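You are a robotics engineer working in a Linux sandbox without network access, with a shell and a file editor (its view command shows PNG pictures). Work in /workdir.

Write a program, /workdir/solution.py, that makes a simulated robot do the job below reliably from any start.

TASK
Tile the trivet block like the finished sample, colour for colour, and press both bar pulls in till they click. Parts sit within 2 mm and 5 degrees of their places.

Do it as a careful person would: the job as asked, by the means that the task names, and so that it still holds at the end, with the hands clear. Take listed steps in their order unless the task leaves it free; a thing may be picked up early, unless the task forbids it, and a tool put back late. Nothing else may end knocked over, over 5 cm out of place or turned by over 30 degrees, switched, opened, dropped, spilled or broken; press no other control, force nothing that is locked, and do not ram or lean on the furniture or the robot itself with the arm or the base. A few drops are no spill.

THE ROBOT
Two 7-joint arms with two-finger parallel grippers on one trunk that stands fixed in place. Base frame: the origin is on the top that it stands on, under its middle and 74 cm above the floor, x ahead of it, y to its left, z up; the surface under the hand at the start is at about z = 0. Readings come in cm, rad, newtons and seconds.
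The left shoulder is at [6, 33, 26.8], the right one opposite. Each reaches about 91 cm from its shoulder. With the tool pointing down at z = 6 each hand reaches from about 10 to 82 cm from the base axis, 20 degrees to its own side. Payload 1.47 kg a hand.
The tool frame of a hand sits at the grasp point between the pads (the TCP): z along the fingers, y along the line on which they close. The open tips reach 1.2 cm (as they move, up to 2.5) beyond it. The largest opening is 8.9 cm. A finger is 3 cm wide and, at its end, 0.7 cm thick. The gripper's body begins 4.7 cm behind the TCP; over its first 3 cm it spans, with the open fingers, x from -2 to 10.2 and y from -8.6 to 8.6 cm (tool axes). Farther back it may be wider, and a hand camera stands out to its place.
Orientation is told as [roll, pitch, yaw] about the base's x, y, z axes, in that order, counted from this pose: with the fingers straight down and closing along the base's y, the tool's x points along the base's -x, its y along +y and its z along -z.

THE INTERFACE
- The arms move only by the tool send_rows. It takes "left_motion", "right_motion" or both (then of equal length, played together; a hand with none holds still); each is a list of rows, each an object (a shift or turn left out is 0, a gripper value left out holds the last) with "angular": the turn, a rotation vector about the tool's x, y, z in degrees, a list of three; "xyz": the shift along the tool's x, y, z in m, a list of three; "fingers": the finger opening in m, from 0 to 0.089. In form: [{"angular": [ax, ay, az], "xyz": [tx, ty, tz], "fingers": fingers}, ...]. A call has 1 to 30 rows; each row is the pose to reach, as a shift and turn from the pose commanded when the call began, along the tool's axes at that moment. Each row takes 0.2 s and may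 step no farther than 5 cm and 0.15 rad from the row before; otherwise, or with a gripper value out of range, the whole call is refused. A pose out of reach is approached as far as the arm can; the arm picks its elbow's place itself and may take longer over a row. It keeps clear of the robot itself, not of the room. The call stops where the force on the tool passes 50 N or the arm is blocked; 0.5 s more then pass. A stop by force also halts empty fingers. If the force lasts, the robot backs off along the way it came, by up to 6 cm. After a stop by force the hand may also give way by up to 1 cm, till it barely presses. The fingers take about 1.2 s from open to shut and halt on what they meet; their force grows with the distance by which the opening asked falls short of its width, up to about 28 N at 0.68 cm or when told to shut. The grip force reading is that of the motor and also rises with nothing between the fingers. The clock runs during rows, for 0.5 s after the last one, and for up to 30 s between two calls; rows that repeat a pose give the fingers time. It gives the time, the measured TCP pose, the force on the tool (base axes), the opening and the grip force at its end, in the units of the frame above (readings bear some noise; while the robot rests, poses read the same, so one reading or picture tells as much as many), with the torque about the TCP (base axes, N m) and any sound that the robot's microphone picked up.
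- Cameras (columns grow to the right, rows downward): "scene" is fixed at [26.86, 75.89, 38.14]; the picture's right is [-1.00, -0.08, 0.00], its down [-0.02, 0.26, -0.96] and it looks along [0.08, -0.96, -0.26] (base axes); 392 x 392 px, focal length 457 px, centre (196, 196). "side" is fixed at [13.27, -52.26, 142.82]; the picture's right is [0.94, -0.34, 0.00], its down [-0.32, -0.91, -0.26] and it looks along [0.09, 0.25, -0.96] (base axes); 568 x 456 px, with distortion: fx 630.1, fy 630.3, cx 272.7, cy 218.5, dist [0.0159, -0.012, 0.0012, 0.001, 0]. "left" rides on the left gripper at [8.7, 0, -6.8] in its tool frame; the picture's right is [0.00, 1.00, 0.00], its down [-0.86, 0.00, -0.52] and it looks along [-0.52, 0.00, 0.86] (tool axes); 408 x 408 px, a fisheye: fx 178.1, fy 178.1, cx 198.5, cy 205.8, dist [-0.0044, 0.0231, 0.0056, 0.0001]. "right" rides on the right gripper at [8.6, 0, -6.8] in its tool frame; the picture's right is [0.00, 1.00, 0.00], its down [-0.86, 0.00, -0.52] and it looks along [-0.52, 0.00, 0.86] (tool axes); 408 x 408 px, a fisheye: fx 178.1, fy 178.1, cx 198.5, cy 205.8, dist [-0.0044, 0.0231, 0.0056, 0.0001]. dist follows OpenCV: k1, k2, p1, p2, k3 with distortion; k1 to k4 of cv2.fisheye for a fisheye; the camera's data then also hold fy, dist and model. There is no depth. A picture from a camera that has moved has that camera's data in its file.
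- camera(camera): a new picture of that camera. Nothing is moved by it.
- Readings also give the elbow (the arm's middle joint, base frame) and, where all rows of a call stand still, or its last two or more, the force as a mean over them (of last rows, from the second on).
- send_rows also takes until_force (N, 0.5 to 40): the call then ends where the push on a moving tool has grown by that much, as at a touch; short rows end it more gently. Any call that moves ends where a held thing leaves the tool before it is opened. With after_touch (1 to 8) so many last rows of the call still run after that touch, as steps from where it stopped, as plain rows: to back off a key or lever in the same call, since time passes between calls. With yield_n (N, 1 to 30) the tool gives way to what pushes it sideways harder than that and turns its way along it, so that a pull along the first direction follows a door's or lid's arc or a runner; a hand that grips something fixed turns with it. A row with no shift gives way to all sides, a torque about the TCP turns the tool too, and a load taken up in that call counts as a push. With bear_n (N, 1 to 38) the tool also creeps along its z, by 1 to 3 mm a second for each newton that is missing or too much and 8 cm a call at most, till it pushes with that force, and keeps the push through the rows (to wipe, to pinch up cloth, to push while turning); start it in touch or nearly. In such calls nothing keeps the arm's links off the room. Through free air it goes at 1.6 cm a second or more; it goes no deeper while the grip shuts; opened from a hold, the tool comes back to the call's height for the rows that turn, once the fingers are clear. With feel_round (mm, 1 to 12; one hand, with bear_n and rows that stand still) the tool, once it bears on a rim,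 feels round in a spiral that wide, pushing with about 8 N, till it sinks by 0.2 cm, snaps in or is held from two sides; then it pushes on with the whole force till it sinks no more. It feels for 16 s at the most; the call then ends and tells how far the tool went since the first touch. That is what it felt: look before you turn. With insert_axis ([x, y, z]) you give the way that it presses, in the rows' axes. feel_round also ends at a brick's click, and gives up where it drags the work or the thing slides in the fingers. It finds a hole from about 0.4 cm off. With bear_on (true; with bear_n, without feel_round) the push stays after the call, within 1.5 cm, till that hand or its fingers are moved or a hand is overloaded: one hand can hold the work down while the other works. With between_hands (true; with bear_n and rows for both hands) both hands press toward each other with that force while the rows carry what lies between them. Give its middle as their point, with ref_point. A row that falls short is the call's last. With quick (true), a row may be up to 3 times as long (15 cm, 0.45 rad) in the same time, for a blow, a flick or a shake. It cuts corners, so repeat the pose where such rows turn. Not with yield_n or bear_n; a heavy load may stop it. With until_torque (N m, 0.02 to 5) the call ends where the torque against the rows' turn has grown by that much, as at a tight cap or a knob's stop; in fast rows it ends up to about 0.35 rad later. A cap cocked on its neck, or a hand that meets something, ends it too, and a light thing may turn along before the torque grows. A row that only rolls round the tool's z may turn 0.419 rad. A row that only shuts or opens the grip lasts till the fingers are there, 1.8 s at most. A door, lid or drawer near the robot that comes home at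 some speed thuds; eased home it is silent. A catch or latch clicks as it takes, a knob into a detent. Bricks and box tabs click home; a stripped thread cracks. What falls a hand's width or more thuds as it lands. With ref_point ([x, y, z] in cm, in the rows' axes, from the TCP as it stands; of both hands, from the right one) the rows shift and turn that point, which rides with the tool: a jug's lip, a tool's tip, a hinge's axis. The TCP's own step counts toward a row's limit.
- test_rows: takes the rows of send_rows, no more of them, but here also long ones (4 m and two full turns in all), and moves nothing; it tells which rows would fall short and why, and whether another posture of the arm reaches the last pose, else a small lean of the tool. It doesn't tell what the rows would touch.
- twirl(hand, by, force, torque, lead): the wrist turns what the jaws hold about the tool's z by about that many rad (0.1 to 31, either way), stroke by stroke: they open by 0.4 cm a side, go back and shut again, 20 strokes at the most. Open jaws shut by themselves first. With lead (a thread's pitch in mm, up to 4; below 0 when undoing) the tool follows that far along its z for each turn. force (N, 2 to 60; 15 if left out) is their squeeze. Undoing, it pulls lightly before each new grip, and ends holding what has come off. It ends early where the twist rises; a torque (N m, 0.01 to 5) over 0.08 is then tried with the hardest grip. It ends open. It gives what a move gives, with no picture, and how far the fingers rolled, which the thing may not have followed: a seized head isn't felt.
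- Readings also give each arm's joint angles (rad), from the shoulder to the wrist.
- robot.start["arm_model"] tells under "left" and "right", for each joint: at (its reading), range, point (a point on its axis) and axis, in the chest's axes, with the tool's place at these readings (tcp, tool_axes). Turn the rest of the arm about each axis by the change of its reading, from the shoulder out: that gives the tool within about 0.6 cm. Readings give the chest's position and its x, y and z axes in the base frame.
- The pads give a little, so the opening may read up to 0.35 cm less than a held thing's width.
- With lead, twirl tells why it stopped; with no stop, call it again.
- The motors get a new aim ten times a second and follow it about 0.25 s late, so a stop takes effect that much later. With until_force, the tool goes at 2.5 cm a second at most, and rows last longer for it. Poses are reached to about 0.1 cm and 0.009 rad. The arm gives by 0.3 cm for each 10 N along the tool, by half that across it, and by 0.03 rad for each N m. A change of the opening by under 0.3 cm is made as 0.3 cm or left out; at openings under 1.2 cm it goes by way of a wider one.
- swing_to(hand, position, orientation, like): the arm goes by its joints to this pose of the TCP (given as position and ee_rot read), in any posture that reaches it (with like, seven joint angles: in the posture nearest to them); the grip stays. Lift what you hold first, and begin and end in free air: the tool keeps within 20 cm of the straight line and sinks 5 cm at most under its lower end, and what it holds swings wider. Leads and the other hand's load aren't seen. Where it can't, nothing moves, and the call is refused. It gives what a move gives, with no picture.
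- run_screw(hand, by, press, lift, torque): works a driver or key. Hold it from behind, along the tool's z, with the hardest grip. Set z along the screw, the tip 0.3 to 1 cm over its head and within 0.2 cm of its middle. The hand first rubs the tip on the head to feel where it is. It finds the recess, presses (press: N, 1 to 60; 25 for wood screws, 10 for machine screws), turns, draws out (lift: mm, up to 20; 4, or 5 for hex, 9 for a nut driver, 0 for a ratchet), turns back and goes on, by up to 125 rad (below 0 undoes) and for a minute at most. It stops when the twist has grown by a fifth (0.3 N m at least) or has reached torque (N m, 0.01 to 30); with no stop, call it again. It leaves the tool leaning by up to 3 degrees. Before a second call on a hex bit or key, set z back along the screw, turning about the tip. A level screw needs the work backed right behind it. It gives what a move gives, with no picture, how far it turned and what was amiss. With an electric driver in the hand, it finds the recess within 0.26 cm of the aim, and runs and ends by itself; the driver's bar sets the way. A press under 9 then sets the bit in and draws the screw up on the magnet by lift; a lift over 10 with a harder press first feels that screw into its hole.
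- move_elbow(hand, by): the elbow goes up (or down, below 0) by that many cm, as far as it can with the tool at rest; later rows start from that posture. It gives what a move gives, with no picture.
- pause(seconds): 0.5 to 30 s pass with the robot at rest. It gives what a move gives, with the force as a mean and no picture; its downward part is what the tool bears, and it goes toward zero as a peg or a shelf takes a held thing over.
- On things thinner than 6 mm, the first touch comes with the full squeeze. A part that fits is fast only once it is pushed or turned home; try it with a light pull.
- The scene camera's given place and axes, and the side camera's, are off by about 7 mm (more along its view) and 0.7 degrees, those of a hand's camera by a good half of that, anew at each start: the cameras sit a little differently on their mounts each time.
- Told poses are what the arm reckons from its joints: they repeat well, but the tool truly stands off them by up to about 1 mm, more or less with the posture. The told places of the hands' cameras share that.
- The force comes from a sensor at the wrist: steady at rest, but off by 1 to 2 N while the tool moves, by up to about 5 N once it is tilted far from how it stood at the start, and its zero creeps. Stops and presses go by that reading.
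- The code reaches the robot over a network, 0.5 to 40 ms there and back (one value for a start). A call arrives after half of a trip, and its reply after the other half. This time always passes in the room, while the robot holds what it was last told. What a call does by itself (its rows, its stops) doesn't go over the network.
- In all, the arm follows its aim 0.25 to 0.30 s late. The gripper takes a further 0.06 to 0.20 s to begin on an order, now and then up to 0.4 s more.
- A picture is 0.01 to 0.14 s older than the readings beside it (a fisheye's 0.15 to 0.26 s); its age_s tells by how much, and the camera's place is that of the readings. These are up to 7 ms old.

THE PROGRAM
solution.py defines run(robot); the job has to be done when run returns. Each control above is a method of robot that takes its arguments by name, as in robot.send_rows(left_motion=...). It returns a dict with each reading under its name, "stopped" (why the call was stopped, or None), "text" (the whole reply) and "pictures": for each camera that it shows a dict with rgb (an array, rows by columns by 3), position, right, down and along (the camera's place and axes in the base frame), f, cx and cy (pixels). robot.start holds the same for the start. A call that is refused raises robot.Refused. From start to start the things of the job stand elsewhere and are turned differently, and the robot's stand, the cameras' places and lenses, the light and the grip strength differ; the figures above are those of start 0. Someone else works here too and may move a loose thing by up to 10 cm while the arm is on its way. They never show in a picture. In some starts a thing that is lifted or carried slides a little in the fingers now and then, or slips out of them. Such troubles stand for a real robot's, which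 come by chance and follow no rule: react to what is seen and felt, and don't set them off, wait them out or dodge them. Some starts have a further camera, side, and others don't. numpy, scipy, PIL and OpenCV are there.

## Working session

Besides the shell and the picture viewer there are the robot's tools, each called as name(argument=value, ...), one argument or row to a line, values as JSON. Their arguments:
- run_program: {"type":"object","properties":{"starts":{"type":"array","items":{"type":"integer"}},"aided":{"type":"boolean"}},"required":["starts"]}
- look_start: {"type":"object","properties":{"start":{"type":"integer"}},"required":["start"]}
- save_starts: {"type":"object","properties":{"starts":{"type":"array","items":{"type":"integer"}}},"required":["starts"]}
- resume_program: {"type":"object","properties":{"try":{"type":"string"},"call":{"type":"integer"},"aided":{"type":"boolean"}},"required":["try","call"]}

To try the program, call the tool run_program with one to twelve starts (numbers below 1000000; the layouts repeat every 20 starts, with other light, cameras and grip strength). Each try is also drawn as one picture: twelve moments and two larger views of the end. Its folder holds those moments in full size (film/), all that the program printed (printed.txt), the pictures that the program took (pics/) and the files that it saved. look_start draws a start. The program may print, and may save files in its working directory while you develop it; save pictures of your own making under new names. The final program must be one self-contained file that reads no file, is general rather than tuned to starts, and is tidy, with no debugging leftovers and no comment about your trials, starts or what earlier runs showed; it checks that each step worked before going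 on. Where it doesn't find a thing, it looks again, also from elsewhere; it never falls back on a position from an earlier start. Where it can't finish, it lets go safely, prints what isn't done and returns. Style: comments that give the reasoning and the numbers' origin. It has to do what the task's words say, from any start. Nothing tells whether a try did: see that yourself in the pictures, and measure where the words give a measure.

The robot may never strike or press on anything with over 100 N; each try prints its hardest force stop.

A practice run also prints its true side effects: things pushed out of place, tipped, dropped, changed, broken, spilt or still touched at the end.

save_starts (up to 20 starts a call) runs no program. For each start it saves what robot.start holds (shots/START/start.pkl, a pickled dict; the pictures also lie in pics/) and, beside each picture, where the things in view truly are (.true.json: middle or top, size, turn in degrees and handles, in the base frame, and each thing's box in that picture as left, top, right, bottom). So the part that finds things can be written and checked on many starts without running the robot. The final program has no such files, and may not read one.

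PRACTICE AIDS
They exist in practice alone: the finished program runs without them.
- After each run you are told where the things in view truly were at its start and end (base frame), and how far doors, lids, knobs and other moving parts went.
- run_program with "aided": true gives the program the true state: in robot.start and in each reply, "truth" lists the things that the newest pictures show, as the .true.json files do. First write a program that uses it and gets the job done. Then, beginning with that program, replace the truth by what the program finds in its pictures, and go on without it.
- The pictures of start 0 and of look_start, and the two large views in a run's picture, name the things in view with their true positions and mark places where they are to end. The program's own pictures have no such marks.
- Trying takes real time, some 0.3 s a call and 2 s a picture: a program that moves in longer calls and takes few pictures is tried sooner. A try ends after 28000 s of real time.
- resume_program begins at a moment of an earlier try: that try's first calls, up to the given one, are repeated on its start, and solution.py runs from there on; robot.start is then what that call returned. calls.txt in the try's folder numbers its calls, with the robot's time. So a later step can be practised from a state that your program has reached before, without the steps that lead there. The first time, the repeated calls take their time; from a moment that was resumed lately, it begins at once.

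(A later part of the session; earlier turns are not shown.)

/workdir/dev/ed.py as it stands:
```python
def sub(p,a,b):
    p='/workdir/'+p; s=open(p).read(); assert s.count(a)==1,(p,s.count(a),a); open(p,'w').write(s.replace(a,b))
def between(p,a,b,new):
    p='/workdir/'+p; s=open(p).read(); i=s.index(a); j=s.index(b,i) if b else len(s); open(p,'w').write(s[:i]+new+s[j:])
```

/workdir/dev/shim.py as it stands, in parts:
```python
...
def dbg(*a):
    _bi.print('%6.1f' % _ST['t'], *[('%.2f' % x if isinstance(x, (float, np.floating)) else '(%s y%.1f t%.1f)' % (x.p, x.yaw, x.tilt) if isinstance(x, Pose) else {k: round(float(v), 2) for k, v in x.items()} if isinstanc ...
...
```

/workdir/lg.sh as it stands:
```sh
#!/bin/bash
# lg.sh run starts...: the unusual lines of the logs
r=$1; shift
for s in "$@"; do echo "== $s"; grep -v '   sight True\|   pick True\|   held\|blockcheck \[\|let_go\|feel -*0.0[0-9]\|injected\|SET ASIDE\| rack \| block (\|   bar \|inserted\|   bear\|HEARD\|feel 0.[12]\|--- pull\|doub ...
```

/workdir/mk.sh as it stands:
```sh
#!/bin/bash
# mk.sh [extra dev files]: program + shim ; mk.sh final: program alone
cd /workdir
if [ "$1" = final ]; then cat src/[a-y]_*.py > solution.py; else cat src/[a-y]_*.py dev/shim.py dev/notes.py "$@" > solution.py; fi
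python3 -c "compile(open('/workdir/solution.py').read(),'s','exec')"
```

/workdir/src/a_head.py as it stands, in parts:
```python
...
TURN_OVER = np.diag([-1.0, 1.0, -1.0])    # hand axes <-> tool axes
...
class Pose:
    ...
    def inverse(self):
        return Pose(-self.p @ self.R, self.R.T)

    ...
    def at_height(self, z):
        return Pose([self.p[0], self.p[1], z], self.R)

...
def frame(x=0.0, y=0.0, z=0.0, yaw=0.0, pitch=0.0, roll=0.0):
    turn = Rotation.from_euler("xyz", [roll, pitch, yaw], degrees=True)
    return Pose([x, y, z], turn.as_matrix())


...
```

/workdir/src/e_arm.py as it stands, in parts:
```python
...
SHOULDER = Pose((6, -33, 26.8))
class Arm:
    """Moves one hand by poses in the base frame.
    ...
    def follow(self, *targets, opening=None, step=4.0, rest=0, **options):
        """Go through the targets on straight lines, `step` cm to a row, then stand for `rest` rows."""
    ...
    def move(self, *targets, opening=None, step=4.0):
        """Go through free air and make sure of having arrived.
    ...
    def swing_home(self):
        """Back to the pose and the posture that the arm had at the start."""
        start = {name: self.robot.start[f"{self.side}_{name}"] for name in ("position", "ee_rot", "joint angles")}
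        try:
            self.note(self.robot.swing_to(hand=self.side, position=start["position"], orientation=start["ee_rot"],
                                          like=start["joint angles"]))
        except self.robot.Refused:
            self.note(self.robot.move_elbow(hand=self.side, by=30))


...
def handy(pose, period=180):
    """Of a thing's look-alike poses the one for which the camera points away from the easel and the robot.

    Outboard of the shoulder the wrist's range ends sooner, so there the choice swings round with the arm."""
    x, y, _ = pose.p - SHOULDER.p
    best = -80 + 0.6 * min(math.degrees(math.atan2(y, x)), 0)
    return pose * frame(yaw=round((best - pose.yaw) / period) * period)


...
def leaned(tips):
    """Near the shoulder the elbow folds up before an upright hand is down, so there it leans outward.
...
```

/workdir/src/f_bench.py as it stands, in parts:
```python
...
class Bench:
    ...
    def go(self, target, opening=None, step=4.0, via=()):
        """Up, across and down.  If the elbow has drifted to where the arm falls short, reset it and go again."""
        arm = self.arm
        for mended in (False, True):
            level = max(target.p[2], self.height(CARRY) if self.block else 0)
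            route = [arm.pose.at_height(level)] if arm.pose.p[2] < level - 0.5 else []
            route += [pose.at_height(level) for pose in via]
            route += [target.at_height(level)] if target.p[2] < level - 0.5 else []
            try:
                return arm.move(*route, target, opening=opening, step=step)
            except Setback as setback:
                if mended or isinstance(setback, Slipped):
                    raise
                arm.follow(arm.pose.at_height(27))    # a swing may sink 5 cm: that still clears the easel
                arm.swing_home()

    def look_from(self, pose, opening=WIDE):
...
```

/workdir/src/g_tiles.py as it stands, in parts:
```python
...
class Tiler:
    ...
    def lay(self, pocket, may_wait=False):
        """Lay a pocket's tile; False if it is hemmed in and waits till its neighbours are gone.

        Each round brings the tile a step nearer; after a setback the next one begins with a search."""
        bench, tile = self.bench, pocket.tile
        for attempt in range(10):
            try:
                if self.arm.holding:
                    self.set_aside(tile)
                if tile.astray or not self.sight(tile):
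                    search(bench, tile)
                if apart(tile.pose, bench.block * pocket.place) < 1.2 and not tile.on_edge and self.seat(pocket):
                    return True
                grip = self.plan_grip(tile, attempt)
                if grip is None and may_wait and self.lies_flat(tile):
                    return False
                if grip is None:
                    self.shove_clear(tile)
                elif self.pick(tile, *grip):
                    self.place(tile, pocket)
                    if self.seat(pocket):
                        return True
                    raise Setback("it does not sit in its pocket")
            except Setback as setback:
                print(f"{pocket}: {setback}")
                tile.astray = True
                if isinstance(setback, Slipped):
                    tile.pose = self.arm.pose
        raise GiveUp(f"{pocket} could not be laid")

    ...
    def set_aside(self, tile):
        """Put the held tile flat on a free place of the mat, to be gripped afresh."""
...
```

View /workdir/start0/pics/000_side.png

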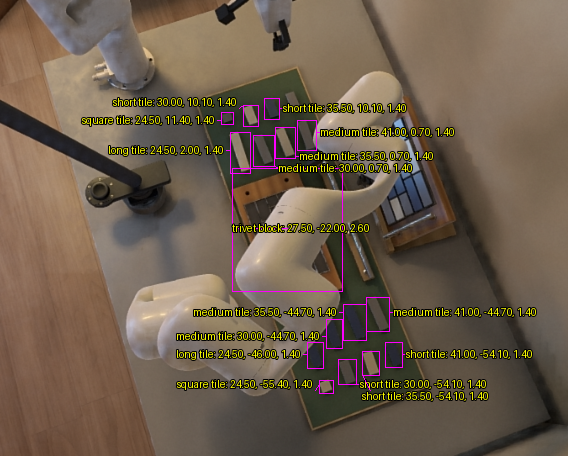

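```bash
cd /workdir && W=170 ./lg.sh 017 134 | tail -40 | head -24; cat dev/e6.py dev/e5.py dev/kin.py; cat dev/ed.py
```

```text
 205.6 pick raised Setback('the arm does not reach there') ([0.12 0.28 2.75] y-0.6 t0.7) [0.0, 0.4, 0.1]
 205.6 PRINT row 3, 1 to 1: the arm does not reach there
 213.0 SEARCH 34 ([29.8 -6.73 -2. ] y1.9 t0.0) err [-0.03 -0.02 -0.07] dyaw -0.0 tilt 0
 226.0 MEND ([ 21.06 -51.68 26.97] y1.4 t0.5) [-13.19, -55.61, 29.61]
 228.1 MENDED ([ 35.34 -16.76 33.52] y0.1 t0.2) [2.61, -43.7, 54.4]
 232.9 pick raised Setback('the arm does not reach there') ([0.23 0.19 2.79] y-0.8 t0.7) [0.2, 0.1, 0.1]
 232.9 PRINT row 3, 1 to 1: the arm does not reach there
 240.4 SEARCH 37 ([29.8 -6.74 -2. ] y1.9 t0.0) err [-0.03 -0.02 -0.07] dyaw -0.0 tilt 0
 252.8 MEND ([ 21.01 -51.57 27.06] y1.3 t0.6) [-13.31, -55.51, 29.8]
 254.7 MENDED ([ 35.4 -16.69 33.51] y0.1 t0.1) [2.7, -43.7, 54.4]
 259.6 pick raised Setback('the arm does not reach there') ([0.22 0.12 2.93] y-0.6 t0.6) [0.0, 0.0, 0.3]
 259.6 PRINT row 3, 1 to 1: the arm does not reach there
 267.0 SEARCH 40 ([29.81 -6.74 -2. ] y1.6 t0.0) err [-0.03 -0.03 -0.07] dyaw -0.4 tilt 0
 279.8 MEND ([ 21.55 -51.6 27.03] y1.2 t0.4) [-12.7, -55.99, 29.6]
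 281.9 MENDED ([ 35.34 -16.73 33.52] y-0.1 t0.2) [2.59, -43.89, 54.3]
 287.0 pick raised Setback('the arm does not reach there') ([0.28 0.15 2. ] y-0.4 t0.6) [0.1, 0.0, 0.5]
 287.0 PRINT row 3, 1 to 1: the arm does not reach there
 294.2 SEARCH 43 ([29.83 -6.73 -2. ] y1.7 t0.0) err [-0.02 -0.05 -0.07] dyaw -0.3 tilt 0
 305.3 MEND ([ 20.59 -51.69 27.11] y1.3 t0.2) [-13.8, -55.01, 29.6]
 308.1 MENDED ([ 35.36 -16.76 33.64] y0.0 t0.1) [2.6, -43.8, 54.28]
 312.8 pick raised Setback('the arm does not reach there') ([0.36 0.08 3.78] y-0.3 t0.5) [0.1, -0.3, 0.2]
 312.8 PRINT row 3, 1 to 1: the arm does not reach there
 312.8 Traceback (most recent call last):
 File "solution.py", line 1488, in run
def rows_to(arm, poses):
    rows = []
    for pose in poses:
        step = arm.pose.inverse() * pose
        rows.append({"xyz": (TURN_OVER @ step.p / 100).tolist(), "angular": (TURN_OVER @ Rotation.from_matrix(step.R).as_rotvec(degrees=True)).tolist()})
    return rows
def experiment(robot):
    left = Arm(robot, 'left'); left.follow(frame(30, 42, max(left.pose.p[2], 30)))
    arm = Arm(robot, 'right')
    arm.move(frame(35, -30, 20, -80))
    for x, y in ((19.2, -41.3), (19.2, -33), (22, -41.3), (22, -33), (22, -20), (17, -50), (19, -15)):
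        for yaw in (-84, 0, 80, -170):
            r = robot.test_rows(right_motion=rows_to(arm, [frame(x, y, 15, yaw), frame(x, y, 9.6, yaw), frame(x, y, 5.2, yaw), frame(x, y, 3.9, yaw)]))
            dbg(x, y, yaw, r['text'][:600].replace('\n', ' | '))
    for yaw in (-84, 0, -170):
        arm.swing_home()
        for z in (15, 9.6, 5.2):
            arm.follow(frame(19.2, -41.3, z, yaw), rest=2)
            r = robot.pause(seconds=0.5)
            dbg('real', yaw, z, arm.pose, arm.elbow, r['right_joint angles'], arm.stopped)
        arm.follow(arm.pose.at_height(27))
def run(robot):
    a = Arm(robot, 'right'); R = ori(-90); a.tp, a.tR = a.p, a.R
    def st(tag): print(tag, a.p, 'el', a.r['right_elbow'], 'q', a.r['right_joint angles'])
    a.go(); st('start')
    r = robot.test_rows(right_motion=[{'xyz': [0, 0, 0.031]}]); print(r['text'][:600], list(r.keys()))
    for by in (4, 30):
        r = robot.move_elbow(hand='right', by=by); a.read(r); st('elbow'); print([l for l in r['text'].split('\n') if ':' not in l or 'elbow' in l][-2:])
        r = robot.test_rows(right_motion=[{'xyz': [0, 0, 0.031]}]); print(r['text'][:300])
    a.go([24.5, 11.4, 11], R); a.go([24.5, -5, 11], R); st('mid'); a.read(robot.move_elbow(hand='right', by=30)); st('mid up')
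    a.go([24.5, 11.4, 11], R); st('left');  a.go([24.5, 11.4, 5], R); st('left low'); a.go([24.5, 11.4, 11], R)
    a.go([22, -28.5, 11], R); st('near'); a.go([22, -28.5, 8], R); st('near low'); a.go([22, -28.5, 11], R)
    a.go([24.5, 11.4, 11], R); st('left')
import numpy as np, pickle
from scipy.spatial.transform import Rotation as Rot
M=pickle.load(open('/workdir/shots/0/start.pkl','rb'))['arm_model']['right']
CH=np.array([0,0,26.8])
def fk(q,M=M):
    R=np.eye(3); t=np.zeros(3); pts=[]; ax=[]
    for i in range(7):
        p=R@np.array(M['point'][i])+t; a=R@np.array(M['axis'][i]); a/=np.linalg.norm(a)
        pts.append(p+CH); ax.append(a)
        Q=Rot.from_rotvec(a*(q[i]-M['at'][i])).as_matrix()
        R=Q@R; t=Q@(t-p)+p
    return R@np.array(M['tcp'])+t+CH, R@np.array(M['tool_axes']).T, np.array(pts), np.array(ax)
def sub(p,a,b):
    p='/workdir/'+p; s=open(p).read(); assert s.count(a)==1,(p,s.count(a),a); open(p,'w').write(s.replace(a,b))
def between(p,a,b,new):
    p='/workdir/'+p; s=open(p).read(); i=s.index(a); j=s.index(b,i) if b else len(s); open(p,'w').write(s[:i]+new+s[j:])
```

```bash
cd /workdir && cat > dev/e10.py <<'E'
def rows_to(arm, poses):
    rows = []
    for pose in poses:
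        step = arm.pose.inverse() * pose
        rows.append({"xyz": (TURN_OVER @ step.p / 100).tolist(), "angular": (TURN_OVER @ Rotation.from_matrix(step.R).as_rotvec(degrees=True)).tolist()})
    return rows
def experiment(robot):
    left = Arm(robot, 'left'); left.follow(frame(30, 42, max(left.pose.p[2], 30)))
    arm = Arm(robot, 'right')
    arm.move(frame(32, -25, 14, -85))
    texts = set()
    for x in (19.5, 22, 25, 32, 43):
        for y in (-62, -55, -48, -41, -33, -25, -10, 5, 12, 20):
            best = -80 + 0.6 * min(math.degrees(math.atan2(y + 33, x - 6)), 0)
            line = ''
            for yaw in range(-225, 46, 15):
                if abs(yaw - best) > 112: line += ' '; continue
                tips = leaned(frame(x, y, 1.45, yaw)) * frame(z=2.5)
                r = robot.test_rows(right_motion=rows_to(arm, [frame(32, -25, 12, (yaw - 85) / 2), tips.at_height(9.6), tips]))['text']
                if len(texts) < 4 and r[:30] not in texts: texts.add(r[:30]); dbg(r[:400])
                ok = 'short' not in r.lower() or 'no row' in r.lower()
                line += ('.' if ok else 'X') if abs(yaw - best) <= 90 else (',' if ok else 'x')
            dbg('%5.1f %4d best %4d |%s|' % (x, y, best, line))
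E
./mk.sh dev/e10.py
```

```text
(no output)
```

run_program(
  starts=[134],
  aided=true,
)

```text
start 134: the program ran to its end; ended at 31 s after 750 calls; force stops 0; side effects: none; picture: runs/018_start134/film.png
truly, at the start (base frame, cm): trivet block middle [27.5, -22.0, 2.6], turned -90.0 degrees; long tile middle [24.5, -46.0, 1.4], turned -89.0 degrees; square tile middle [24.5, -55.4, 1.4], turned -90.0 degrees; long tile middle [24.5, 2.0, 1.4], turned -92.0 degrees; square tile middle [24.5, 11.4, 1.4], turned -90.0 degrees; medium tile middle [30.0, -44.7, 1.4], turned -92.0 degrees; short tile middle [30.0, -54.1, 1.4], turned -91.0 degrees; medium tile middle [30.0, 0.7, 1.4], turned -88.0 degrees; short tile middle [30.0, 10.1, 1.4], turned -90.0 degrees; medium tile middle [35.5, -44.7, 1.4], turned -88.0 degrees; short tile middle [35.5, -54.1, 1.4], turned -92.0 degrees; medium tile middle [35.5, 0.7, 1.4], turned -89.0 degrees; short tile middle [35.5, 10.1, 1.4], turned -91.0 degrees; medium tile middle [41.0, -44.7, 1.4], turned -88.0 degrees; short tile middle [41.0, -54.1, 1.4], turned -91.0 degrees; medium tile middle [41.0, 0.7, 1.4], turned -92.0 degrees
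truly, at the end (base frame, cm): trivet block middle [27.5, -22.0, 2.6], turned -90.0 degrees; long tile middle [24.5, -46.0, 1.4], turned -89.0 degrees; square tile middle [24.5, -55.4, 1.4], turned -90.0 degrees; long tile middle [24.5, 2.0, 1.4], turned -92.0 degrees; square tile middle [24.5, 11.4, 1.4], turned -90.0 degrees; medium tile middle [30.0, -44.7, 1.4], turned -92.0 degrees; short tile middle [30.0, -54.1, 1.4], turned -91.0 degrees; medium tile middle [30.0, 0.7, 1.4], turned -88.0 degrees; short tile middle [30.0, 10.1, 1.4], turned -90.0 degrees; medium tile middle [35.5, -44.7, 1.4], turned -88.0 degrees; short tile middle [35.5, -54.1, 1.4], turned -92.0 degrees; medium tile middle [35.5, 0.7, 1.4], turned -89.0 degrees; short tile middle [35.5, 10.1, 1.4], turned -91.0 degrees; medium tile middle [41.0, -44.7, 1.4], turned -88.0 degrees; short tile middle [41.0, -54.1, 1.4], turned -91.0 degrees; medium tile middle [41.0, 0.7, 1.4], turned -92.0 degrees
```

```bash
cd /workdir && cat runs/018_start134/dbg.txt | cut -c1-300
```

```text
   6.1 every row is in reach
   6.1  19.5  -62 best -119 |,,............,    |
   6.1  19.5  -55 best -115 |,,............,    |
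   6.1 right hand would fall short: row 3 (row 3: joint 2, 7 at its end (1 is at the shoulder); short by 1.2 cm and 0.0 rad; another posture of the arm reaches the last pose)
   6.1  19.5  -48 best -108 | ,............,x   |
   6.1  19.5  -41 best  -98 | ,,.........XXX,   |
   6.1  19.5  -33 best  -80 |   ,....XXX...XXxx |
   6.1  19.5  -25 best  -80 |   ,............xx |
   6.1  19.5  -10 best  -80 |   ,............,, |
   6.1  19.5    5 best  -80 |   ,............,, |
   6.1  19.5   12 best  -80 |   ,............,, |
   6.1  19.5   20 best  -80 |   ,............,, |
   6.1  22.0  -62 best -116 |,,............,    |
   6.1  22.0  -55 best -112 | ,............,    |
   6.1  22.0  -48 best -105 | ,............,,   |
   6.1  22.0  -41 best  -95 |  ,..........XX,,  |
   6.1  22.0  -33 best  -80 |   ,..........XXx, |
   6.1  22.0  -25 best  -80 |   ,............,, |
   6.1  22.0  -10 best  -80 |   ,............,, |
   6.1  22.0    5 best  -80 |   ,............,, |
   6.1  22.0   12 best  -80 |   ,............,, |
   6.1  22.0   20 best  -80 |   ,............,, |
   6.1  25.0  -62 best -114 |,,............,    |
   6.1  25.0  -55 best -109 | ,............,,   |
   6.1  25.0  -48 best -102 | ,,............,   |
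   6.1  25.0  -41 best  -93 |  ,............,,  |
   6.1  25.0  -33 best  -80 |   ,............,, |
   6.1  25.0  -25 best  -80 |   ,............,, |
   6.1  25.0  -10 best  -80 |   ,............,, |
   6.1  25.0    5 best  -80 |   ,............,, |
   6.1  25.0   12 best  -80 |   ,............,, |
   6.1  25.0   20 best  -80 |   ,............,, |
   6.1  32.0  -62 best -108 | ,............,,   |
   6.1  32.0  -55 best -104 | ,,............,   |
   6.1  32.0  -48 best  -97 |  ,............,   |
   6.1  32.0  -41 best  -90 |  ,............,,  |
   6.1  32.0  -33 best  -80 |   ,............,, |
   6.1  32.0  -25 best  -80 |   ,............,, |
   6.1  32.0  -10 best  -80 |   ,............,, |
   6.1  32.0    5 best  -80 |   ,............,, |
   6.1  32.0   12 best  -80 |   ,............,, |
   6.1  32.0   20 best  -80 |   ,............,, |
   6.1  43.0  -62 best -102 | ,,............,   |
   6.1  43.0  -55 best  -98 | ,,............,   |
   6.1  43.0  -48 best  -93 |  ,............,,  |
   6.1  43.0  -41 best  -87 |  ,,............,  |
   6.1  43.0  -33 best  -80 |   ,............,, |
   6.1  43.0  -25 best  -80 |   ,............,, |
   6.1  43.0  -10 best  -80 |   ,............,, |
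   6.1  43.0    5 best  -80 |   ,............,, |
   6.1  43.0   12 best  -80 |   ,............,, |
   6.1  43.0   20 best  -80 |   ,............,, |
   6.1 END calls 750 pics 0 cpu 0.96
```

```bash
cd /workdir/dev && python3 - <<'E'
from ed import *
between('src/e_arm.py','    Outboard of the shoulder the wrist','    return pose * frame(yaw=round','''    Near the shoulder and outboard of it the wrist's range ends sooner, so there the choice swings round."""
    x, y, _ = pose.p - SHOULDER.p
    best = -120 if math.hypot(x, y) < 20 else -80 + 0.6 * min(math.degrees(math.atan2(y, x)), 0)
''')
sub('src/f_bench.py','''                arm.follow(arm.pose.at_height(27))    # a swing may sink 5 cm: that still clears the easel
                arm.swing_home()
''','''                arm.swing_home()
''')
sub('src/e_arm.py','''        start = {name: self.robot.start''','''        self.follow(self.pose.at_height(27))    # a swing may sink 5 cm: that still clears the easel
        start = {name: self.robot.start''')
sub('src/g_tiles.py','''                    self.set_aside(tile)
                if tile.astray''','''                    self.set_aside(tile)
                if attempt % 4 == 3:
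                    self.arm.swing_home()    # the posture may be what keeps it from working
                if tile.astray''')
E
cd .. && ./mk.sh
```

```text
(no output)
```

run_program(
  starts=[134,140,141,142,143,144,145,146,148,149,150,151],
  aided=true,
)

```text
start 134: the program ran to its end; ended at 527 s after 314 calls; force stops 0; side effects: none; picture: runs/019_start134/film.png
truly, at the start (base frame, cm): trivet block middle [27.5, -22.0, 2.6], turned -90.0 degrees; long tile middle [24.5, -46.0, 1.4], turned -89.0 degrees; square tile middle [24.5, -55.4, 1.4], turned -90.0 degrees; long tile middle [24.5, 2.0, 1.4], turned -92.0 degrees; square tile middle [24.5, 11.4, 1.4], turned -90.0 degrees; medium tile middle [30.0, -44.7, 1.4], turned -92.0 degrees; short tile middle [30.0, -54.1, 1.4], turned -91.0 degrees; medium tile middle [30.0, 0.7, 1.4], turned -88.0 degrees; short tile middle [30.0, 10.1, 1.4], turned -90.0 degrees; medium tile middle [35.5, -44.7, 1.4], turned -88.0 degrees; short tile middle [35.5, -54.1, 1.4], turned -92.0 degrees; medium tile middle [35.5, 0.7, 1.4], turned -89.0 degrees; short tile middle [35.5, 10.1, 1.4], turned -91.0 degrees; medium tile middle [41.0, -44.7, 1.4], turned -88.0 degrees; short tile middle [41.0, -54.1, 1.4], turned -91.0 degrees; medium tile middle [41.0, 0.7, 1.4], turned -92.0 degrees
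truly, at the end (base frame, cm): trivet block middle [27.5, -22.0, 2.6], turned -90.0 degrees; long tile middle [24.9, -22.0, 4.4], turned -90.0 degrees; square tile middle [27.5, -12.9, 4.4], turned -89.0 degrees; long tile middle [30.1, -16.8, 4.4], turned -90.0 degrees; square tile middle [30.1, -23.3, 4.4], turned -90.0 degrees; medium tile middle [22.3, -15.5, 4.4], turned -90.0 degrees; short tile middle [27.6, -29.8, 4.4], turned -90.0 degrees; medium tile middle [27.5, -18.1, 4.4], turned -90.0 degrees; short tile middle [24.9, -29.8, 4.4], turned -91.0 degrees; medium tile middle [30.2, -28.5, 4.4], turned -90.0 degrees; short tile middle [22.3, -21.9, 4.4], turned -90.0 degrees; medium tile middle [32.7, -20.7, 4.4], turned -90.0 degrees; short tile middle [32.7, -14.2, 4.4], turned -90.0 degrees; medium tile middle [32.7, -28.5, 4.4], turned -90.0 degrees; short tile middle [27.5, -24.6, 4.4], turned -90.0 degrees; medium tile middle [22.3, -28.5, 4.4], turned -90.0 degrees

start 140: the program ran to its end; ended at 524 s after 322 calls; force stops 0; side effects: none; picture: runs/019_start140/film.png
truly, at the start (base frame, cm): trivet block middle [27.5, -22.0, 2.6], turned -90.0 degrees; long tile middle [24.5, -46.0, 1.4], turned -89.0 degrees; square tile middle [24.5, -55.4, 1.4], turned -90.0 degrees; long tile middle [24.5, 2.0, 1.4], turned -92.0 degrees; square tile middle [24.5, 11.4, 1.4], turned -90.0 degrees; medium tile middle [30.0, -44.7, 1.4], turned -92.0 degrees; short tile middle [30.0, -54.1, 1.4], turned -91.0 degrees; medium tile middle [30.0, 0.7, 1.4], turned -88.0 degrees; short tile middle [30.0, 10.1, 1.4], turned -90.0 degrees; medium tile middle [35.5, -44.7, 1.4], turned -88.0 degrees; short tile middle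 [35.5, -54.1, 1.4], turned -92.0 degrees; medium tile middle [35.5, 0.7, 1.4], turned -89.0 degrees; short tile middle [35.5, 10.1, 1.4], turned -91.0 degrees; medium tile middle [41.0, -44.7, 1.4], turned -88.0 degrees; short tile middle [41.0, -54.1, 1.4], turned -91.0 degrees; medium tile middle [41.0, 0.7, 1.4], turned -92.0 degrees
truly, at the end (base frame, cm): trivet block middle [27.5, -22.0, 2.6], turned -90.0 degrees; long tile middle [24.9, -22.0, 4.4], turned -90.0 degrees; square tile middle [27.5, -12.9, 4.4], turned -90.0 degrees; long tile middle [30.1, -16.8, 4.4], turned -90.0 degrees; square tile middle [30.1, -23.3, 4.4], turned -91.0 degrees; medium tile middle [30.1, -28.5, 4.4], turned -90.0 degrees; short tile middle [27.5, -29.8, 4.4], turned -90.0 degrees; medium tile middle [27.6, -18.0, 4.4], turned -90.0 degrees; short tile middle [25.0, -29.8, 4.4], turned -90.0 degrees; medium tile middle [22.3, -15.5, 4.4], turned -90.0 degrees; short tile middle [22.3, -22.0, 4.4], turned -90.0 degrees; medium tile middle [32.8, -20.6, 4.4], turned -90.0 degrees; short tile middle [32.7, -14.2, 4.4], turned -90.0 degrees; medium tile middle [32.7, -28.5, 4.4], turned -90.0 degrees; short tile middle [27.5, -24.6, 4.4], turned -90.0 degrees; medium tile middle [22.3, -28.5, 4.4], turned -90.0 degrees

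start 141: the program ran to its end; ended at 569 s after 331 calls; force stops 0; side effects: none; picture: runs/019_start141/film.png
truly, at the start (base frame, cm): trivet block middle [27.5, -22.0, 2.6], turned -90.0 degrees; long tile middle [24.5, -46.0, 1.4], turned -89.0 degrees; square tile middle [24.5, -55.4, 1.4], turned -90.0 degrees; long tile middle [24.5, 2.0, 1.4], turned -92.0 degrees; square tile middle [24.5, 11.4, 1.4], turned -90.0 degrees; medium tile middle [30.0, -44.7, 1.4], turned -92.0 degrees; short tile middle [30.0, -54.1, 1.4], turned -91.0 degrees; medium tile middle [30.0, 0.7, 1.4], turned -88.0 degrees; short tile middle [30.0, 10.1, 1.4], turned -90.0 degrees; medium tile middle [35.5, -44.7, 1.4], turned -88.0 degrees; short tile middle [35.5, -54.1, 1.4], turned -92.0 degrees; medium tile middle [35.5, 0.7, 1.4], turned -89.0 degrees; short tile middle [35.5, 10.1, 1.4], turned -91.0 degrees; medium tile middle [41.0, -44.7, 1.4], turned -88.0 degrees; short tile middle [41.0, -54.1, 1.4], turned -91.0 degrees; medium tile middle [41.0, 0.7, 1.4], turned -92.0 degrees
truly, at the end (base frame, cm): trivet block middle [27.5, -22.0, 2.6], turned -90.0 degrees; long tile middle [24.9, -22.0, 4.4], turned -90.0 degrees; square tile middle [27.5, -12.9, 4.4], turned 180.0 degrees; long tile middle [30.1, -16.8, 4.4], turned -90.0 degrees; square tile middle [30.1, -23.3, 4.4], turned -90.0 degrees; medium tile middle [22.3, -15.5, 4.4], turned -90.0 degrees; short tile middle [27.6, -29.8, 4.4], turned -90.0 degrees; medium tile middle [27.5, -18.1, 4.4], turned -90.0 degrees; short tile middle [22.3, -22.0, 4.4], turned -90.0 degrees; medium tile middle [30.1, -28.5, 4.4], turned -90.0 degrees; short tile middle [24.9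, -29.8, 4.4], turned -90.0 degrees; medium tile middle [32.8, -20.6, 4.4], turned -90.0 degrees; short tile middle [27.5, -24.6, 4.4], turned -90.0 degrees; medium tile middle [22.3, -28.5, 4.4], turned -90.0 degrees; short tile middle [32.7, -14.2, 4.4], turned -90.0 degrees; medium tile middle [32.7, -28.5, 4.4], turned -90.0 degrees

start 142: the program ran to its end; ended at 549 s after 331 calls; force stops 0; side effects: none; picture: runs/019_start142/film.png
truly, at the start (base frame, cm): trivet block middle [27.0, -20.1, 2.6], turned -90.0 degrees; long tile middle [23.9, -44.1, 1.4], turned -89.0 degrees; square tile middle [23.9, -53.5, 1.4], turned -90.0 degrees; long tile middle [24.1, 3.9, 1.4], turned -92.0 degrees; square tile middle [24.2, 13.3, 1.4], turned -90.0 degrees; medium tile middle [29.4, -42.8, 1.4], turned -92.0 degrees; short tile middle [29.4, -52.2, 1.4], turned -91.0 degrees; medium tile middle [29.6, 2.6, 1.4], turned -88.0 degrees; short tile middle [29.6, 12.0, 1.4], turned -90.0 degrees; medium tile middle [34.9, -42.8, 1.4], turned -88.0 degrees; short tile middle [34.9, -52.2, 1.4], turned -92.0 degrees; medium tile middle [35.1, 2.6, 1.4], turned -89.0 degrees; short tile middle [35.1, 12.0, 1.4], turned -91.0 degrees; medium tile middle [40.4, -42.9, 1.4], turned -88.0 degrees; short tile middle [40.4, -52.3, 1.4], turned -91.0 degrees; medium tile middle [40.6, 2.5, 1.4], turned -92.0 degrees
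truly, at the end (base frame, cm): trivet block middle [27.0, -20.1, 2.6], turned -90.0 degrees; long tile middle [24.4, -20.1, 4.4], turned -90.0 degrees; square tile middle [27.1, -11.0, 4.4], turned -90.0 degrees; long tile middle [29.7, -14.9, 4.4], turned -90.0 degrees; square tile middle [29.6, -21.4, 4.4], turned -90.0 degrees; medium tile middle [21.9, -13.6, 4.4], turned -90.0 degrees; short tile middle [26.9, -27.9, 4.4], turned -90.0 degrees; medium tile middle [27.1, -16.2, 4.4], turned -91.0 degrees; short tile middle [21.9, -20.0, 4.4], turned -90.0 degrees; medium tile middle [29.6, -26.6, 4.4], turned -90.0 degrees; short tile middle [24.4, -27.9, 4.4], turned -90.0 degrees; medium tile middle [32.2, -18.8, 4.4], turned -90.0 degrees; short tile middle [32.3, -12.3, 4.4], turned -90.0 degrees; medium tile middle [21.8, -26.6, 4.4], turned -90.0 degrees; short tile middle [27.1, -22.7, 4.4], turned -90.0 degrees; medium tile middle [32.2, -26.6, 4.4], turned -90.0 degrees

start 143: the program ran to its end; ended at 524 s after 317 calls; force stops 0; side effects: none; picture: runs/019_start143/film.png
truly, at the start (base frame, cm): trivet block middle [27.3, -20.9, 2.6], turned -90.0 degrees; long tile middle [24.5, -44.9, 1.4], turned -89.0 degrees; square tile middle [24.5, -54.3, 1.4], turned -90.0 degrees; long tile middle [24.2, 3.1, 1.4], turned -92.0 degrees; square tile middle [24.1, 12.5, 1.4], turned -90.0 degrees; medium tile middle [29.9, -43.6, 1.4], turned -92.0 degrees; short tile middle [30.0, -53.0, 1.4], turned -91.0 degrees; medium tile middle [29.7, 1.8, 1.4], turned -88.0 degrees; short tile middle [29.6, 11.2, 1.4], turned -90.0 degrees; medium tile middle [35.4, -43.5, 1.4], turned -88.0 degrees; short tile middle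 [35.5, -52.9, 1.4], turned -92.0 degrees; medium tile middle [35.2, 1.8, 1.4], turned -89.0 degrees; short tile middle [35.1, 11.2, 1.4], turned -91.0 degrees; medium tile middle [40.9, -43.5, 1.4], turned -88.0 degrees; short tile middle [41.0, -52.9, 1.4], turned -91.0 degrees; medium tile middle [40.7, 1.9, 1.4], turned -92.0 degrees
truly, at the end (base frame, cm): trivet block middle [27.3, -20.9, 2.6], turned -90.0 degrees; long tile middle [24.7, -20.9, 4.4], turned -90.0 degrees; square tile middle [27.3, -11.7, 4.4], turned -90.0 degrees; long tile middle [29.9, -15.6, 4.4], turned -90.0 degrees; square tile middle [29.9, -22.1, 4.4], turned -90.0 degrees; medium tile middle [22.1, -14.5, 4.4], turned -89.0 degrees; short tile middle [27.4, -28.7, 4.4], turned -89.0 degrees; medium tile middle [27.3, -17.0, 4.4], turned -90.0 degrees; short tile middle [24.8, -28.7, 4.4], turned -90.0 degrees; medium tile middle [30.0, -27.3, 4.4], turned -90.0 degrees; short tile middle [22.2, -20.9, 4.4], turned -90.0 degrees; medium tile middle [32.5, -19.6, 4.4], turned -90.0 degrees; short tile middle [32.5, -13.0, 4.4], turned -90.0 degrees; medium tile middle [32.6, -27.3, 4.4], turned -90.0 degrees; short tile middle [27.4, -23.5, 4.4], turned -90.0 degrees; medium tile middle [22.2, -27.4, 4.4], turned -90.0 degrees

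start 144: the program ran to its end; ended at 511 s after 307 calls; force stops 0; side effects: none; picture: runs/019_start144/film.png
truly, at the start (base frame, cm): trivet block middle [27.5, -22.0, 2.6], turned -90.0 degrees; long tile middle [24.5, -46.0, 1.4], turned -89.0 degrees; square tile middle [24.5, -55.4, 1.4], turned -90.0 degrees; long tile middle [24.5, 2.0, 1.4], turned -92.0 degrees; square tile middle [24.5, 11.4, 1.4], turned -90.0 degrees; medium tile middle [30.0, -44.7, 1.4], turned -92.0 degrees; short tile middle [30.0, -54.1, 1.4], turned -91.0 degrees; medium tile middle [30.0, 0.7, 1.4], turned -88.0 degrees; short tile middle [30.0, 10.1, 1.4], turned -90.0 degrees; medium tile middle [35.5, -44.7, 1.4], turned -88.0 degrees; short tile middle [35.5, -54.1, 1.4], turned -92.0 degrees; medium tile middle [35.5, 0.7, 1.4], turned -89.0 degrees; short tile middle [35.5, 10.1, 1.4], turned -91.0 degrees; medium tile middle [41.0, -44.7, 1.4], turned -88.0 degrees; short tile middle [41.0, -54.1, 1.4], turned -91.0 degrees; medium tile middle [41.0, 0.7, 1.4], turned -92.0 degrees
truly, at the end (base frame, cm): trivet block middle [27.5, -22.0, 2.6], turned -90.0 degrees; long tile middle [24.9, -22.0, 4.4], turned -90.0 degrees; square tile middle [27.5, -12.9, 4.4], turned -90.0 degrees; long tile middle [30.1, -16.8, 4.4], turned -90.0 degrees; square tile middle [30.2, -23.3, 4.4], turned -90.0 degrees; medium tile middle [22.4, -15.5, 4.4], turned -90.0 degrees; short tile middle [27.5, -29.8, 4.4], turned -90.0 degrees; medium tile middle [27.5, -18.1, 4.4], turned -90.0 degrees; short tile middle [22.4, -22.0, 4.4], turned -90.0 degrees; medium tile middle [30.1, -28.5, 4.4], turned -90.0 degrees; short tile middle [25.0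, -29.8, 4.4], turned -90.0 degrees; medium tile middle [32.7, -20.7, 4.4], turned -90.0 degrees; short tile middle [32.8, -14.2, 4.4], turned -90.0 degrees; medium tile middle [22.3, -28.5, 4.4], turned -90.0 degrees; short tile middle [27.6, -24.6, 4.4], turned -90.0 degrees; medium tile middle [32.8, -28.5, 4.4], turned -90.0 degrees

start 145: the program ran to its end; ended at 523 s after 315 calls; force stops 0; side effects: none; picture: runs/019_start145/film.png
truly, at the start (base frame, cm): trivet block middle [27.5, -22.0, 2.6], turned -90.0 degrees; long tile middle [24.5, -46.0, 1.4], turned -89.0 degrees; square tile middle [24.5, -55.4, 1.4], turned -90.0 degrees; long tile middle [24.5, 2.0, 1.4], turned -92.0 degrees; square tile middle [24.5, 11.4, 1.4], turned -90.0 degrees; medium tile middle [30.0, -44.7, 1.4], turned -92.0 degrees; short tile middle [30.0, -54.1, 1.4], turned -91.0 degrees; medium tile middle [30.0, 0.7, 1.4], turned -88.0 degrees; short tile middle [30.0, 10.1, 1.4], turned -90.0 degrees; medium tile middle [35.5, -44.7, 1.4], turned -88.0 degrees; short tile middle [35.5, -54.1, 1.4], turned -92.0 degrees; medium tile middle [35.5, 0.7, 1.4], turned -89.0 degrees; short tile middle [35.5, 10.1, 1.4], turned -91.0 degrees; medium tile middle [41.0, -44.7, 1.4], turned -88.0 degrees; short tile middle [41.0, -54.1, 1.4], turned -91.0 degrees; medium tile middle [41.0, 0.7, 1.4], turned -92.0 degrees
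truly, at the end (base frame, cm): trivet block middle [27.5, -22.0, 2.6], turned -90.0 degrees; long tile middle [24.9, -22.0, 4.4], turned -90.0 degrees; square tile middle [27.5, -12.9, 4.4], turned -90.0 degrees; long tile middle [30.1, -16.8, 4.4], turned -89.0 degrees; square tile middle [30.1, -23.3, 4.4], turned -90.0 degrees; medium tile middle [22.3, -15.5, 4.4], turned -89.0 degrees; short tile middle [27.5, -29.8, 4.4], turned -90.0 degrees; medium tile middle [27.5, -18.1, 4.4], turned -90.0 degrees; short tile middle [22.3, -22.0, 4.4], turned -90.0 degrees; medium tile middle [30.1, -28.5, 4.4], turned -90.0 degrees; short tile middle [24.9, -29.8, 4.4], turned -91.0 degrees; medium tile middle [32.7, -20.7, 4.4], turned -90.0 degrees; short tile middle [32.7, -14.2, 4.4], turned -90.0 degrees; medium tile middle [32.7, -28.5, 4.4], turned -90.0 degrees; short tile middle [27.5, -24.6, 4.4], turned -89.0 degrees; medium tile middle [22.3, -28.5, 4.4], turned -90.0 degrees

start 146: the program ran to its end; ended at 600 s after 350 calls; force stops 0; side effects: none; picture: runs/019_start146/film.png
truly, at the start (base frame, cm): trivet block middle [27.5, -22.0, 2.6], turned -90.0 degrees; long tile middle [24.5, -46.0, 1.4], turned -89.0 degrees; square tile middle [24.5, -55.4, 1.4], turned -90.0 degrees; long tile middle [24.5, 2.0, 1.4], turned -92.0 degrees; square tile middle [24.5, 11.4, 1.4], turned -90.0 degrees; medium tile middle [30.0, -44.7, 1.4], turned -92.0 degrees; short tile middle [30.0, -54.1, 1.4], turned -91.0 degrees; medium tile middle [30.0, 0.7, 1.4], turned -88.0 degrees; short tile middle [30.0, 10.1, 1.4], turned -90.0 degrees; medium tile middle [35.5, -44.7, 1.4], turned -88.0 degrees; short tile middle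 [35.5, -54.1, 1.4], turned -92.0 degrees; medium tile middle [35.5, 0.7, 1.4], turned -89.0 degrees; short tile middle [35.5, 10.1, 1.4], turned -91.0 degrees; medium tile middle [41.0, -44.7, 1.4], turned -88.0 degrees; short tile middle [41.0, -54.1, 1.4], turned -91.0 degrees; medium tile middle [41.0, 0.7, 1.4], turned -92.0 degrees
truly, at the end (base frame, cm): trivet block middle [27.5, -22.0, 2.6], turned -90.0 degrees; long tile middle [24.9, -22.0, 4.4], turned -90.0 degrees; square tile middle [27.5, -12.9, 4.4], turned -90.0 degrees; long tile middle [30.1, -16.8, 4.4], turned -90.0 degrees; square tile middle [30.1, -23.3, 4.4], turned -89.0 degrees; medium tile middle [22.4, -15.4, 4.4], turned -90.0 degrees; short tile middle [27.6, -29.8, 4.4], turned -90.0 degrees; medium tile middle [22.3, -28.5, 4.4], turned -90.0 degrees; short tile middle [22.3, -22.0, 4.4], turned -90.0 degrees; medium tile middle [30.1, -28.4, 4.4], turned -90.0 degrees; short tile middle [24.9, -29.8, 4.4], turned -90.0 degrees; medium tile middle [32.8, -20.7, 4.4], turned -90.0 degrees; short tile middle [32.7, -14.2, 4.4], turned -90.0 degrees; medium tile middle [27.5, -18.1, 4.4], turned -90.0 degrees; short tile middle [27.5, -24.6, 4.4], turned -90.0 degrees; medium tile middle [32.7, -28.5, 4.4], turned -90.0 degrees

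start 148: the program ran to its end; ended at 536 s after 321 calls; force stops 0; side effects: none; picture: runs/019_start148/film.png
truly, at the start (base frame, cm): trivet block middle [27.1, -20.3, 2.6], turned -89.0 degrees; long tile middle [24.3, -44.3, 1.4], turned -88.0 degrees; square tile middle [24.4, -53.7, 1.4], turned -89.0 degrees; long tile middle [23.9, 3.7, 1.4], turned -91.0 degrees; square tile middle [23.8, 13.1, 1.4], turned -89.0 degrees; medium tile middle [29.8, -43.0, 1.4], turned -91.0 degrees; short tile middle [29.9, -52.4, 1.4], turned -90.0 degrees; medium tile middle [29.4, 2.4, 1.4], turned -87.0 degrees; short tile middle [29.3, 11.8, 1.4], turned -89.0 degrees; medium tile middle [35.3, -42.9, 1.4], turned -87.0 degrees; short tile middle [35.4, -52.3, 1.4], turned -91.0 degrees; medium tile middle [34.9, 2.5, 1.4], turned -88.0 degrees; short tile middle [34.8, 11.9, 1.4], turned -90.0 degrees; medium tile middle [40.8, -42.9, 1.4], turned -87.0 degrees; short tile middle [40.9, -52.3, 1.4], turned -90.0 degrees; medium tile middle [40.4, 2.5, 1.4], turned -91.0 degrees
truly, at the end (base frame, cm): trivet block middle [27.1, -20.3, 2.6], turned -89.0 degrees; long tile middle [24.4, -20.3, 4.4], turned -90.0 degrees; square tile middle [27.1, -11.2, 4.4], turned -89.0 degrees; long tile middle [29.6, -15.1, 4.4], turned -89.0 degrees; square tile middle [29.7, -21.6, 4.4], turned -89.0 degrees; medium tile middle [21.8, -13.8, 4.4], turned -89.0 degrees; short tile middle [27.2, -28.1, 4.4], turned -90.0 degrees; medium tile middle [27.1, -16.4, 4.4], turned -89.0 degrees; short tile middle [21.9, -20.3, 4.4], turned -89.0 degrees; medium tile middle [29.7, -26.8, 4.4], turned -89.0 degrees; short tile middle [24.5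, -28.2, 4.4], turned -90.0 degrees; medium tile middle [32.3, -18.9, 4.4], turned -89.0 degrees; short tile middle [32.2, -12.4, 4.4], turned -89.0 degrees; medium tile middle [21.9, -26.9, 4.4], turned -89.0 degrees; short tile middle [27.1, -22.9, 4.4], turned -89.0 degrees; medium tile middle [32.4, -26.7, 4.4], turned -89.0 degrees

start 149: the program ran to its end; ended at 535 s after 324 calls; force stops 0; side effects: none; picture: runs/019_start149/film.png
truly, at the start (base frame, cm): trivet block middle [27.5, -22.0, 2.6], turned -90.0 degrees; long tile middle [24.5, -46.0, 1.4], turned -89.0 degrees; square tile middle [24.5, -55.4, 1.4], turned -90.0 degrees; long tile middle [24.5, 2.0, 1.4], turned -92.0 degrees; square tile middle [24.5, 11.4, 1.4], turned -90.0 degrees; medium tile middle [30.0, -44.7, 1.4], turned -92.0 degrees; short tile middle [30.0, -54.1, 1.4], turned -91.0 degrees; medium tile middle [30.0, 0.7, 1.4], turned -88.0 degrees; short tile middle [30.0, 10.1, 1.4], turned -90.0 degrees; medium tile middle [35.5, -44.7, 1.4], turned -88.0 degrees; short tile middle [35.5, -54.1, 1.4], turned -92.0 degrees; medium tile middle [35.5, 0.7, 1.4], turned -89.0 degrees; short tile middle [35.5, 10.1, 1.4], turned -91.0 degrees; medium tile middle [41.0, -44.7, 1.4], turned -88.0 degrees; short tile middle [41.0, -54.1, 1.4], turned -91.0 degrees; medium tile middle [41.0, 0.7, 1.4], turned -92.0 degrees
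truly, at the end (base frame, cm): trivet block middle [27.5, -22.0, 2.6], turned -90.0 degrees; long tile middle [24.9, -22.0, 4.4], turned -90.0 degrees; square tile middle [27.5, -12.9, 4.4], turned -90.0 degrees; long tile middle [30.1, -16.8, 4.4], turned -90.0 degrees; square tile middle [30.2, -23.3, 4.4], turned -90.0 degrees; medium tile middle [22.4, -15.5, 4.4], turned -90.0 degrees; short tile middle [24.9, -14.2, 4.4], turned -90.0 degrees; medium tile middle [27.5, -18.1, 4.4], turned -90.0 degrees; short tile middle [22.3, -22.0, 4.4], turned -90.0 degrees; medium tile middle [30.1, -28.5, 4.4], turned -90.0 degrees; short tile middle [24.9, -29.8, 4.4], turned -90.0 degrees; medium tile middle [32.8, -20.7, 4.4], turned -90.0 degrees; short tile middle [32.7, -14.2, 4.4], turned -90.0 degrees; medium tile middle [22.3, -28.4, 4.4], turned -90.0 degrees; short tile middle [27.6, -24.6, 4.4], turned -90.0 degrees; medium tile middle [32.7, -28.5, 4.4], turned -90.0 degrees

start 150: the program ran to its end; ended at 545 s after 332 calls; force stops 0; side effects: none; picture: runs/019_start150/film.png
truly, at the start (base frame, cm): trivet block middle [27.5, -22.0, 2.6], turned -90.0 degrees; long tile middle [24.5, -46.0, 1.4], turned -89.0 degrees; square tile middle [24.5, -55.4, 1.4], turned -90.0 degrees; long tile middle [24.5, 2.0, 1.4], turned -92.0 degrees; square tile middle [24.5, 11.4, 1.4], turned -90.0 degrees; medium tile middle [30.0, -44.7, 1.4], turned -92.0 degrees; short tile middle [30.0, -54.1, 1.4], turned -91.0 degrees; medium tile middle [30.0, 0.7, 1.4], turned -88.0 degrees; short tile middle [30.0, 10.1, 1.4], turned -90.0 degrees; medium tile middle [35.5, -44.7, 1.4], turned -88.0 degrees; short tile middle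 [35.5, -54.1, 1.4], turned -92.0 degrees; medium tile middle [35.5, 0.7, 1.4], turned -89.0 degrees; short tile middle [35.5, 10.1, 1.4], turned -91.0 degrees; medium tile middle [41.0, -44.7, 1.4], turned -88.0 degrees; short tile middle [41.0, -54.1, 1.4], turned -91.0 degrees; medium tile middle [41.0, 0.7, 1.4], turned -92.0 degrees
truly, at the end (base frame, cm): trivet block middle [27.5, -22.0, 2.6], turned -90.0 degrees; long tile middle [24.9, -22.0, 4.4], turned -90.0 degrees; square tile middle [27.5, -12.9, 4.4], turned 0.0 degrees; long tile middle [30.1, -16.8, 4.4], turned -90.0 degrees; square tile middle [30.1, -23.3, 4.4], turned -91.0 degrees; medium tile middle [22.3, -15.5, 4.4], turned -90.0 degrees; short tile middle [24.9, -14.2, 4.4], turned -91.0 degrees; medium tile middle [27.5, -18.1, 4.4], turned -90.0 degrees; short tile middle [22.4, -22.0, 4.4], turned -90.0 degrees; medium tile middle [30.1, -28.5, 4.4], turned -89.0 degrees; short tile middle [24.9, -29.8, 4.4], turned -90.0 degrees; medium tile middle [32.7, -20.7, 4.4], turned -90.0 degrees; short tile middle [32.7, -14.2, 4.4], turned -90.0 degrees; medium tile middle [22.3, -28.5, 4.4], turned -90.0 degrees; short tile middle [27.5, -24.6, 4.4], turned -90.0 degrees; medium tile middle [32.7, -28.5, 4.4], turned -90.0 degrees

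start 151: the program ran to its end; ended at 530 s after 324 calls; force stops 0; side effects: none; picture: runs/019_start151/film.png
truly, at the start (base frame, cm): trivet block middle [27.2, -20.7, 2.6], turned -90.0 degrees; long tile middle [24.1, -44.7, 1.4], turned -89.0 degrees; square tile middle [24.1, -54.1, 1.4], turned -90.0 degrees; long tile middle [24.2, 3.3, 1.4], turned -92.0 degrees; square tile middle [24.3, 12.7, 1.4], turned -90.0 degrees; medium tile middle [29.6, -43.4, 1.4], turned -92.0 degrees; short tile middle [29.6, -52.8, 1.4], turned -91.0 degrees; medium tile middle [29.7, 2.0, 1.4], turned -88.0 degrees; short tile middle [29.7, 11.4, 1.4], turned -90.0 degrees; medium tile middle [35.1, -43.5, 1.4], turned -88.0 degrees; short tile middle [35.1, -52.9, 1.4], turned -92.0 degrees; medium tile middle [35.2, 1.9, 1.4], turned -89.0 degrees; short tile middle [35.2, 11.3, 1.4], turned -91.0 degrees; medium tile middle [40.6, -43.5, 1.4], turned -88.0 degrees; short tile middle [40.6, -52.9, 1.4], turned -91.0 degrees; medium tile middle [40.7, 1.9, 1.4], turned -92.0 degrees
truly, at the end (base frame, cm): trivet block middle [27.2, -20.7, 2.6], turned -90.0 degrees; long tile middle [24.6, -20.7, 4.4], turned -90.0 degrees; square tile middle [27.2, -11.6, 4.4], turned -89.0 degrees; long tile middle [29.8, -15.5, 4.4], turned -90.0 degrees; square tile middle [29.8, -22.1, 4.4], turned -90.0 degrees; medium tile middle [22.0, -14.2, 4.4], turned -90.0 degrees; short tile middle [27.2, -28.5, 4.4], turned -90.0 degrees; medium tile middle [27.2, -16.8, 4.4], turned -90.0 degrees; short tile middle [22.0, -20.7, 4.4], turned -90.0 degrees; medium tile middle [29.8, -27.2, 4.4], turned -90.0 degrees; short tile middle [24.5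, -28.6, 4.4], turned -90.0 degrees; medium tile middle [32.4, -19.4, 4.4], turned -90.0 degrees; short tile middle [27.2, -23.3, 4.4], turned -90.0 degrees; medium tile middle [32.3, -27.3, 4.4], turned -90.0 degrees; short tile middle [32.4, -12.9, 4.4], turned -90.0 degrees; medium tile middle [21.9, -27.2, 4.4], turned -90.0 degrees
```

```bash
cd /workdir && for s in 134 140 141 142 143 144 145 146 148 149 150 151; do echo "$s: slips $(grep -c 'PRINT.*slipped' runs/019_start$s/dbg.txt) search $(grep -c SEARCH runs/019_start$s/dbg.txt) feel $(grep -c FEEL runs/019_start$s/dbg.txt) snaps $(grep -c HEARD runs/019_start$s/dbg.txt) $(grep PRINT runs/019_start$s/dbg.txt | cut -c1-7,14-110 | tr '\n' ';' | sed 's/the tile of //g; s/All tiles.*/OK/')"; done; grep -h inserted runs/01[49]_*/dbg.txt | awk '{print $3,$4}' | tr '\n' ' '
```

```text
134: slips 0 search 0 feel 0 snaps 2  526.8 OK
140: slips 0 search 1 feel 0 snaps 1  112.7 row 3, units 5 to 6: the fingers did not shut on it; 501.7 a pull: the arm does not reach there; 504.1 a pull: the arm does not reach there; 506.6 a pull: the arm does not reach there; 509.0 a pull: the arm does not reach there; 511.5 a pull: the arm does not reach there; 511.5 Stopping: a pull could not be fitted; 524.2 Not done: the right pull;
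141: slips 1 search 1 feel 1 snaps 2   69.2 row 3, units 1 to 1: it slipped out of the fingers; 568.6 OK
142: slips 0 search 1 feel 0 snaps 2   68.2 row 3, units 1 to 1: the fingers did not shut on it; 548.6 OK
143: slips 0 search 0 feel 1 snaps 2  523.5 OK
144: slips 0 search 0 feel 0 snaps 2  510.9 OK
145: slips 0 search 0 feel 0 snaps 2  523.2 OK
146: slips 3 search 3 feel 0 snaps 2  211.2 row 1, units 6 to 8: it slipped out of the fingers; 233.7 row 1, units 6 to 8: it slipped out of the fingers; 472.9 row 4, units 6 to 8: it slipped out of the fingers; 599.8 OK
148: slips 0 search 1 feel 0 snaps 2   67.7 row 3, units 1 to 1: the fingers did not shut on it; 536.2 OK
149: slips 0 search 1 feel 0 snaps 2  342.6 row 2, units 7 to 8: the fingers did not shut on it; 534.6 OK
150: slips 2 search 2 feel 0 snaps 2   63.1 row 3, units 1 to 1: it slipped out of the fingers; 377.1 row 4, units 1 to 4: it slipped out of the fingers; 544.5 OK
151: slips 0 search 0 feel 0 snaps 2  529.7 OK
([ 0.03 ([-0.05 0. ([ 0.03 ([ 0.06 ([-0.05 0. ([-0.02 0. ([-0.05 0. ([-0.05 0. ([ 0.09 ([-0.03 0. ([-0.02 0. ([-0.13 0. ([ 0.01 ([-0. 0. ([ 0.05 ([-0.05 0. ([ 0.1 ([-0.04 0. ([ 0.12 ([-0.06 0. ([-0.02 0. ([-0.02 0. ([ 0.03 ([-0.1 0. ([-0.03 0. ([-0.14 0. ([-0.04 0. ([-0.07 0. ([ 0.04 ([-0.01 0. ([-0.03 0. ([-0.06 0. ([-0.06 0. ([-0.02 0. ([-0.04 0. ([ 0.09 ([ 0.01 ([ 0.05 ([-0.08 0. ([ 0.03 ([ 0.01 ([ 0.05 ([ 0.05 ([ 0.07 ([-0.04 0. ([ 0.04 ([-0.11 0. 
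```

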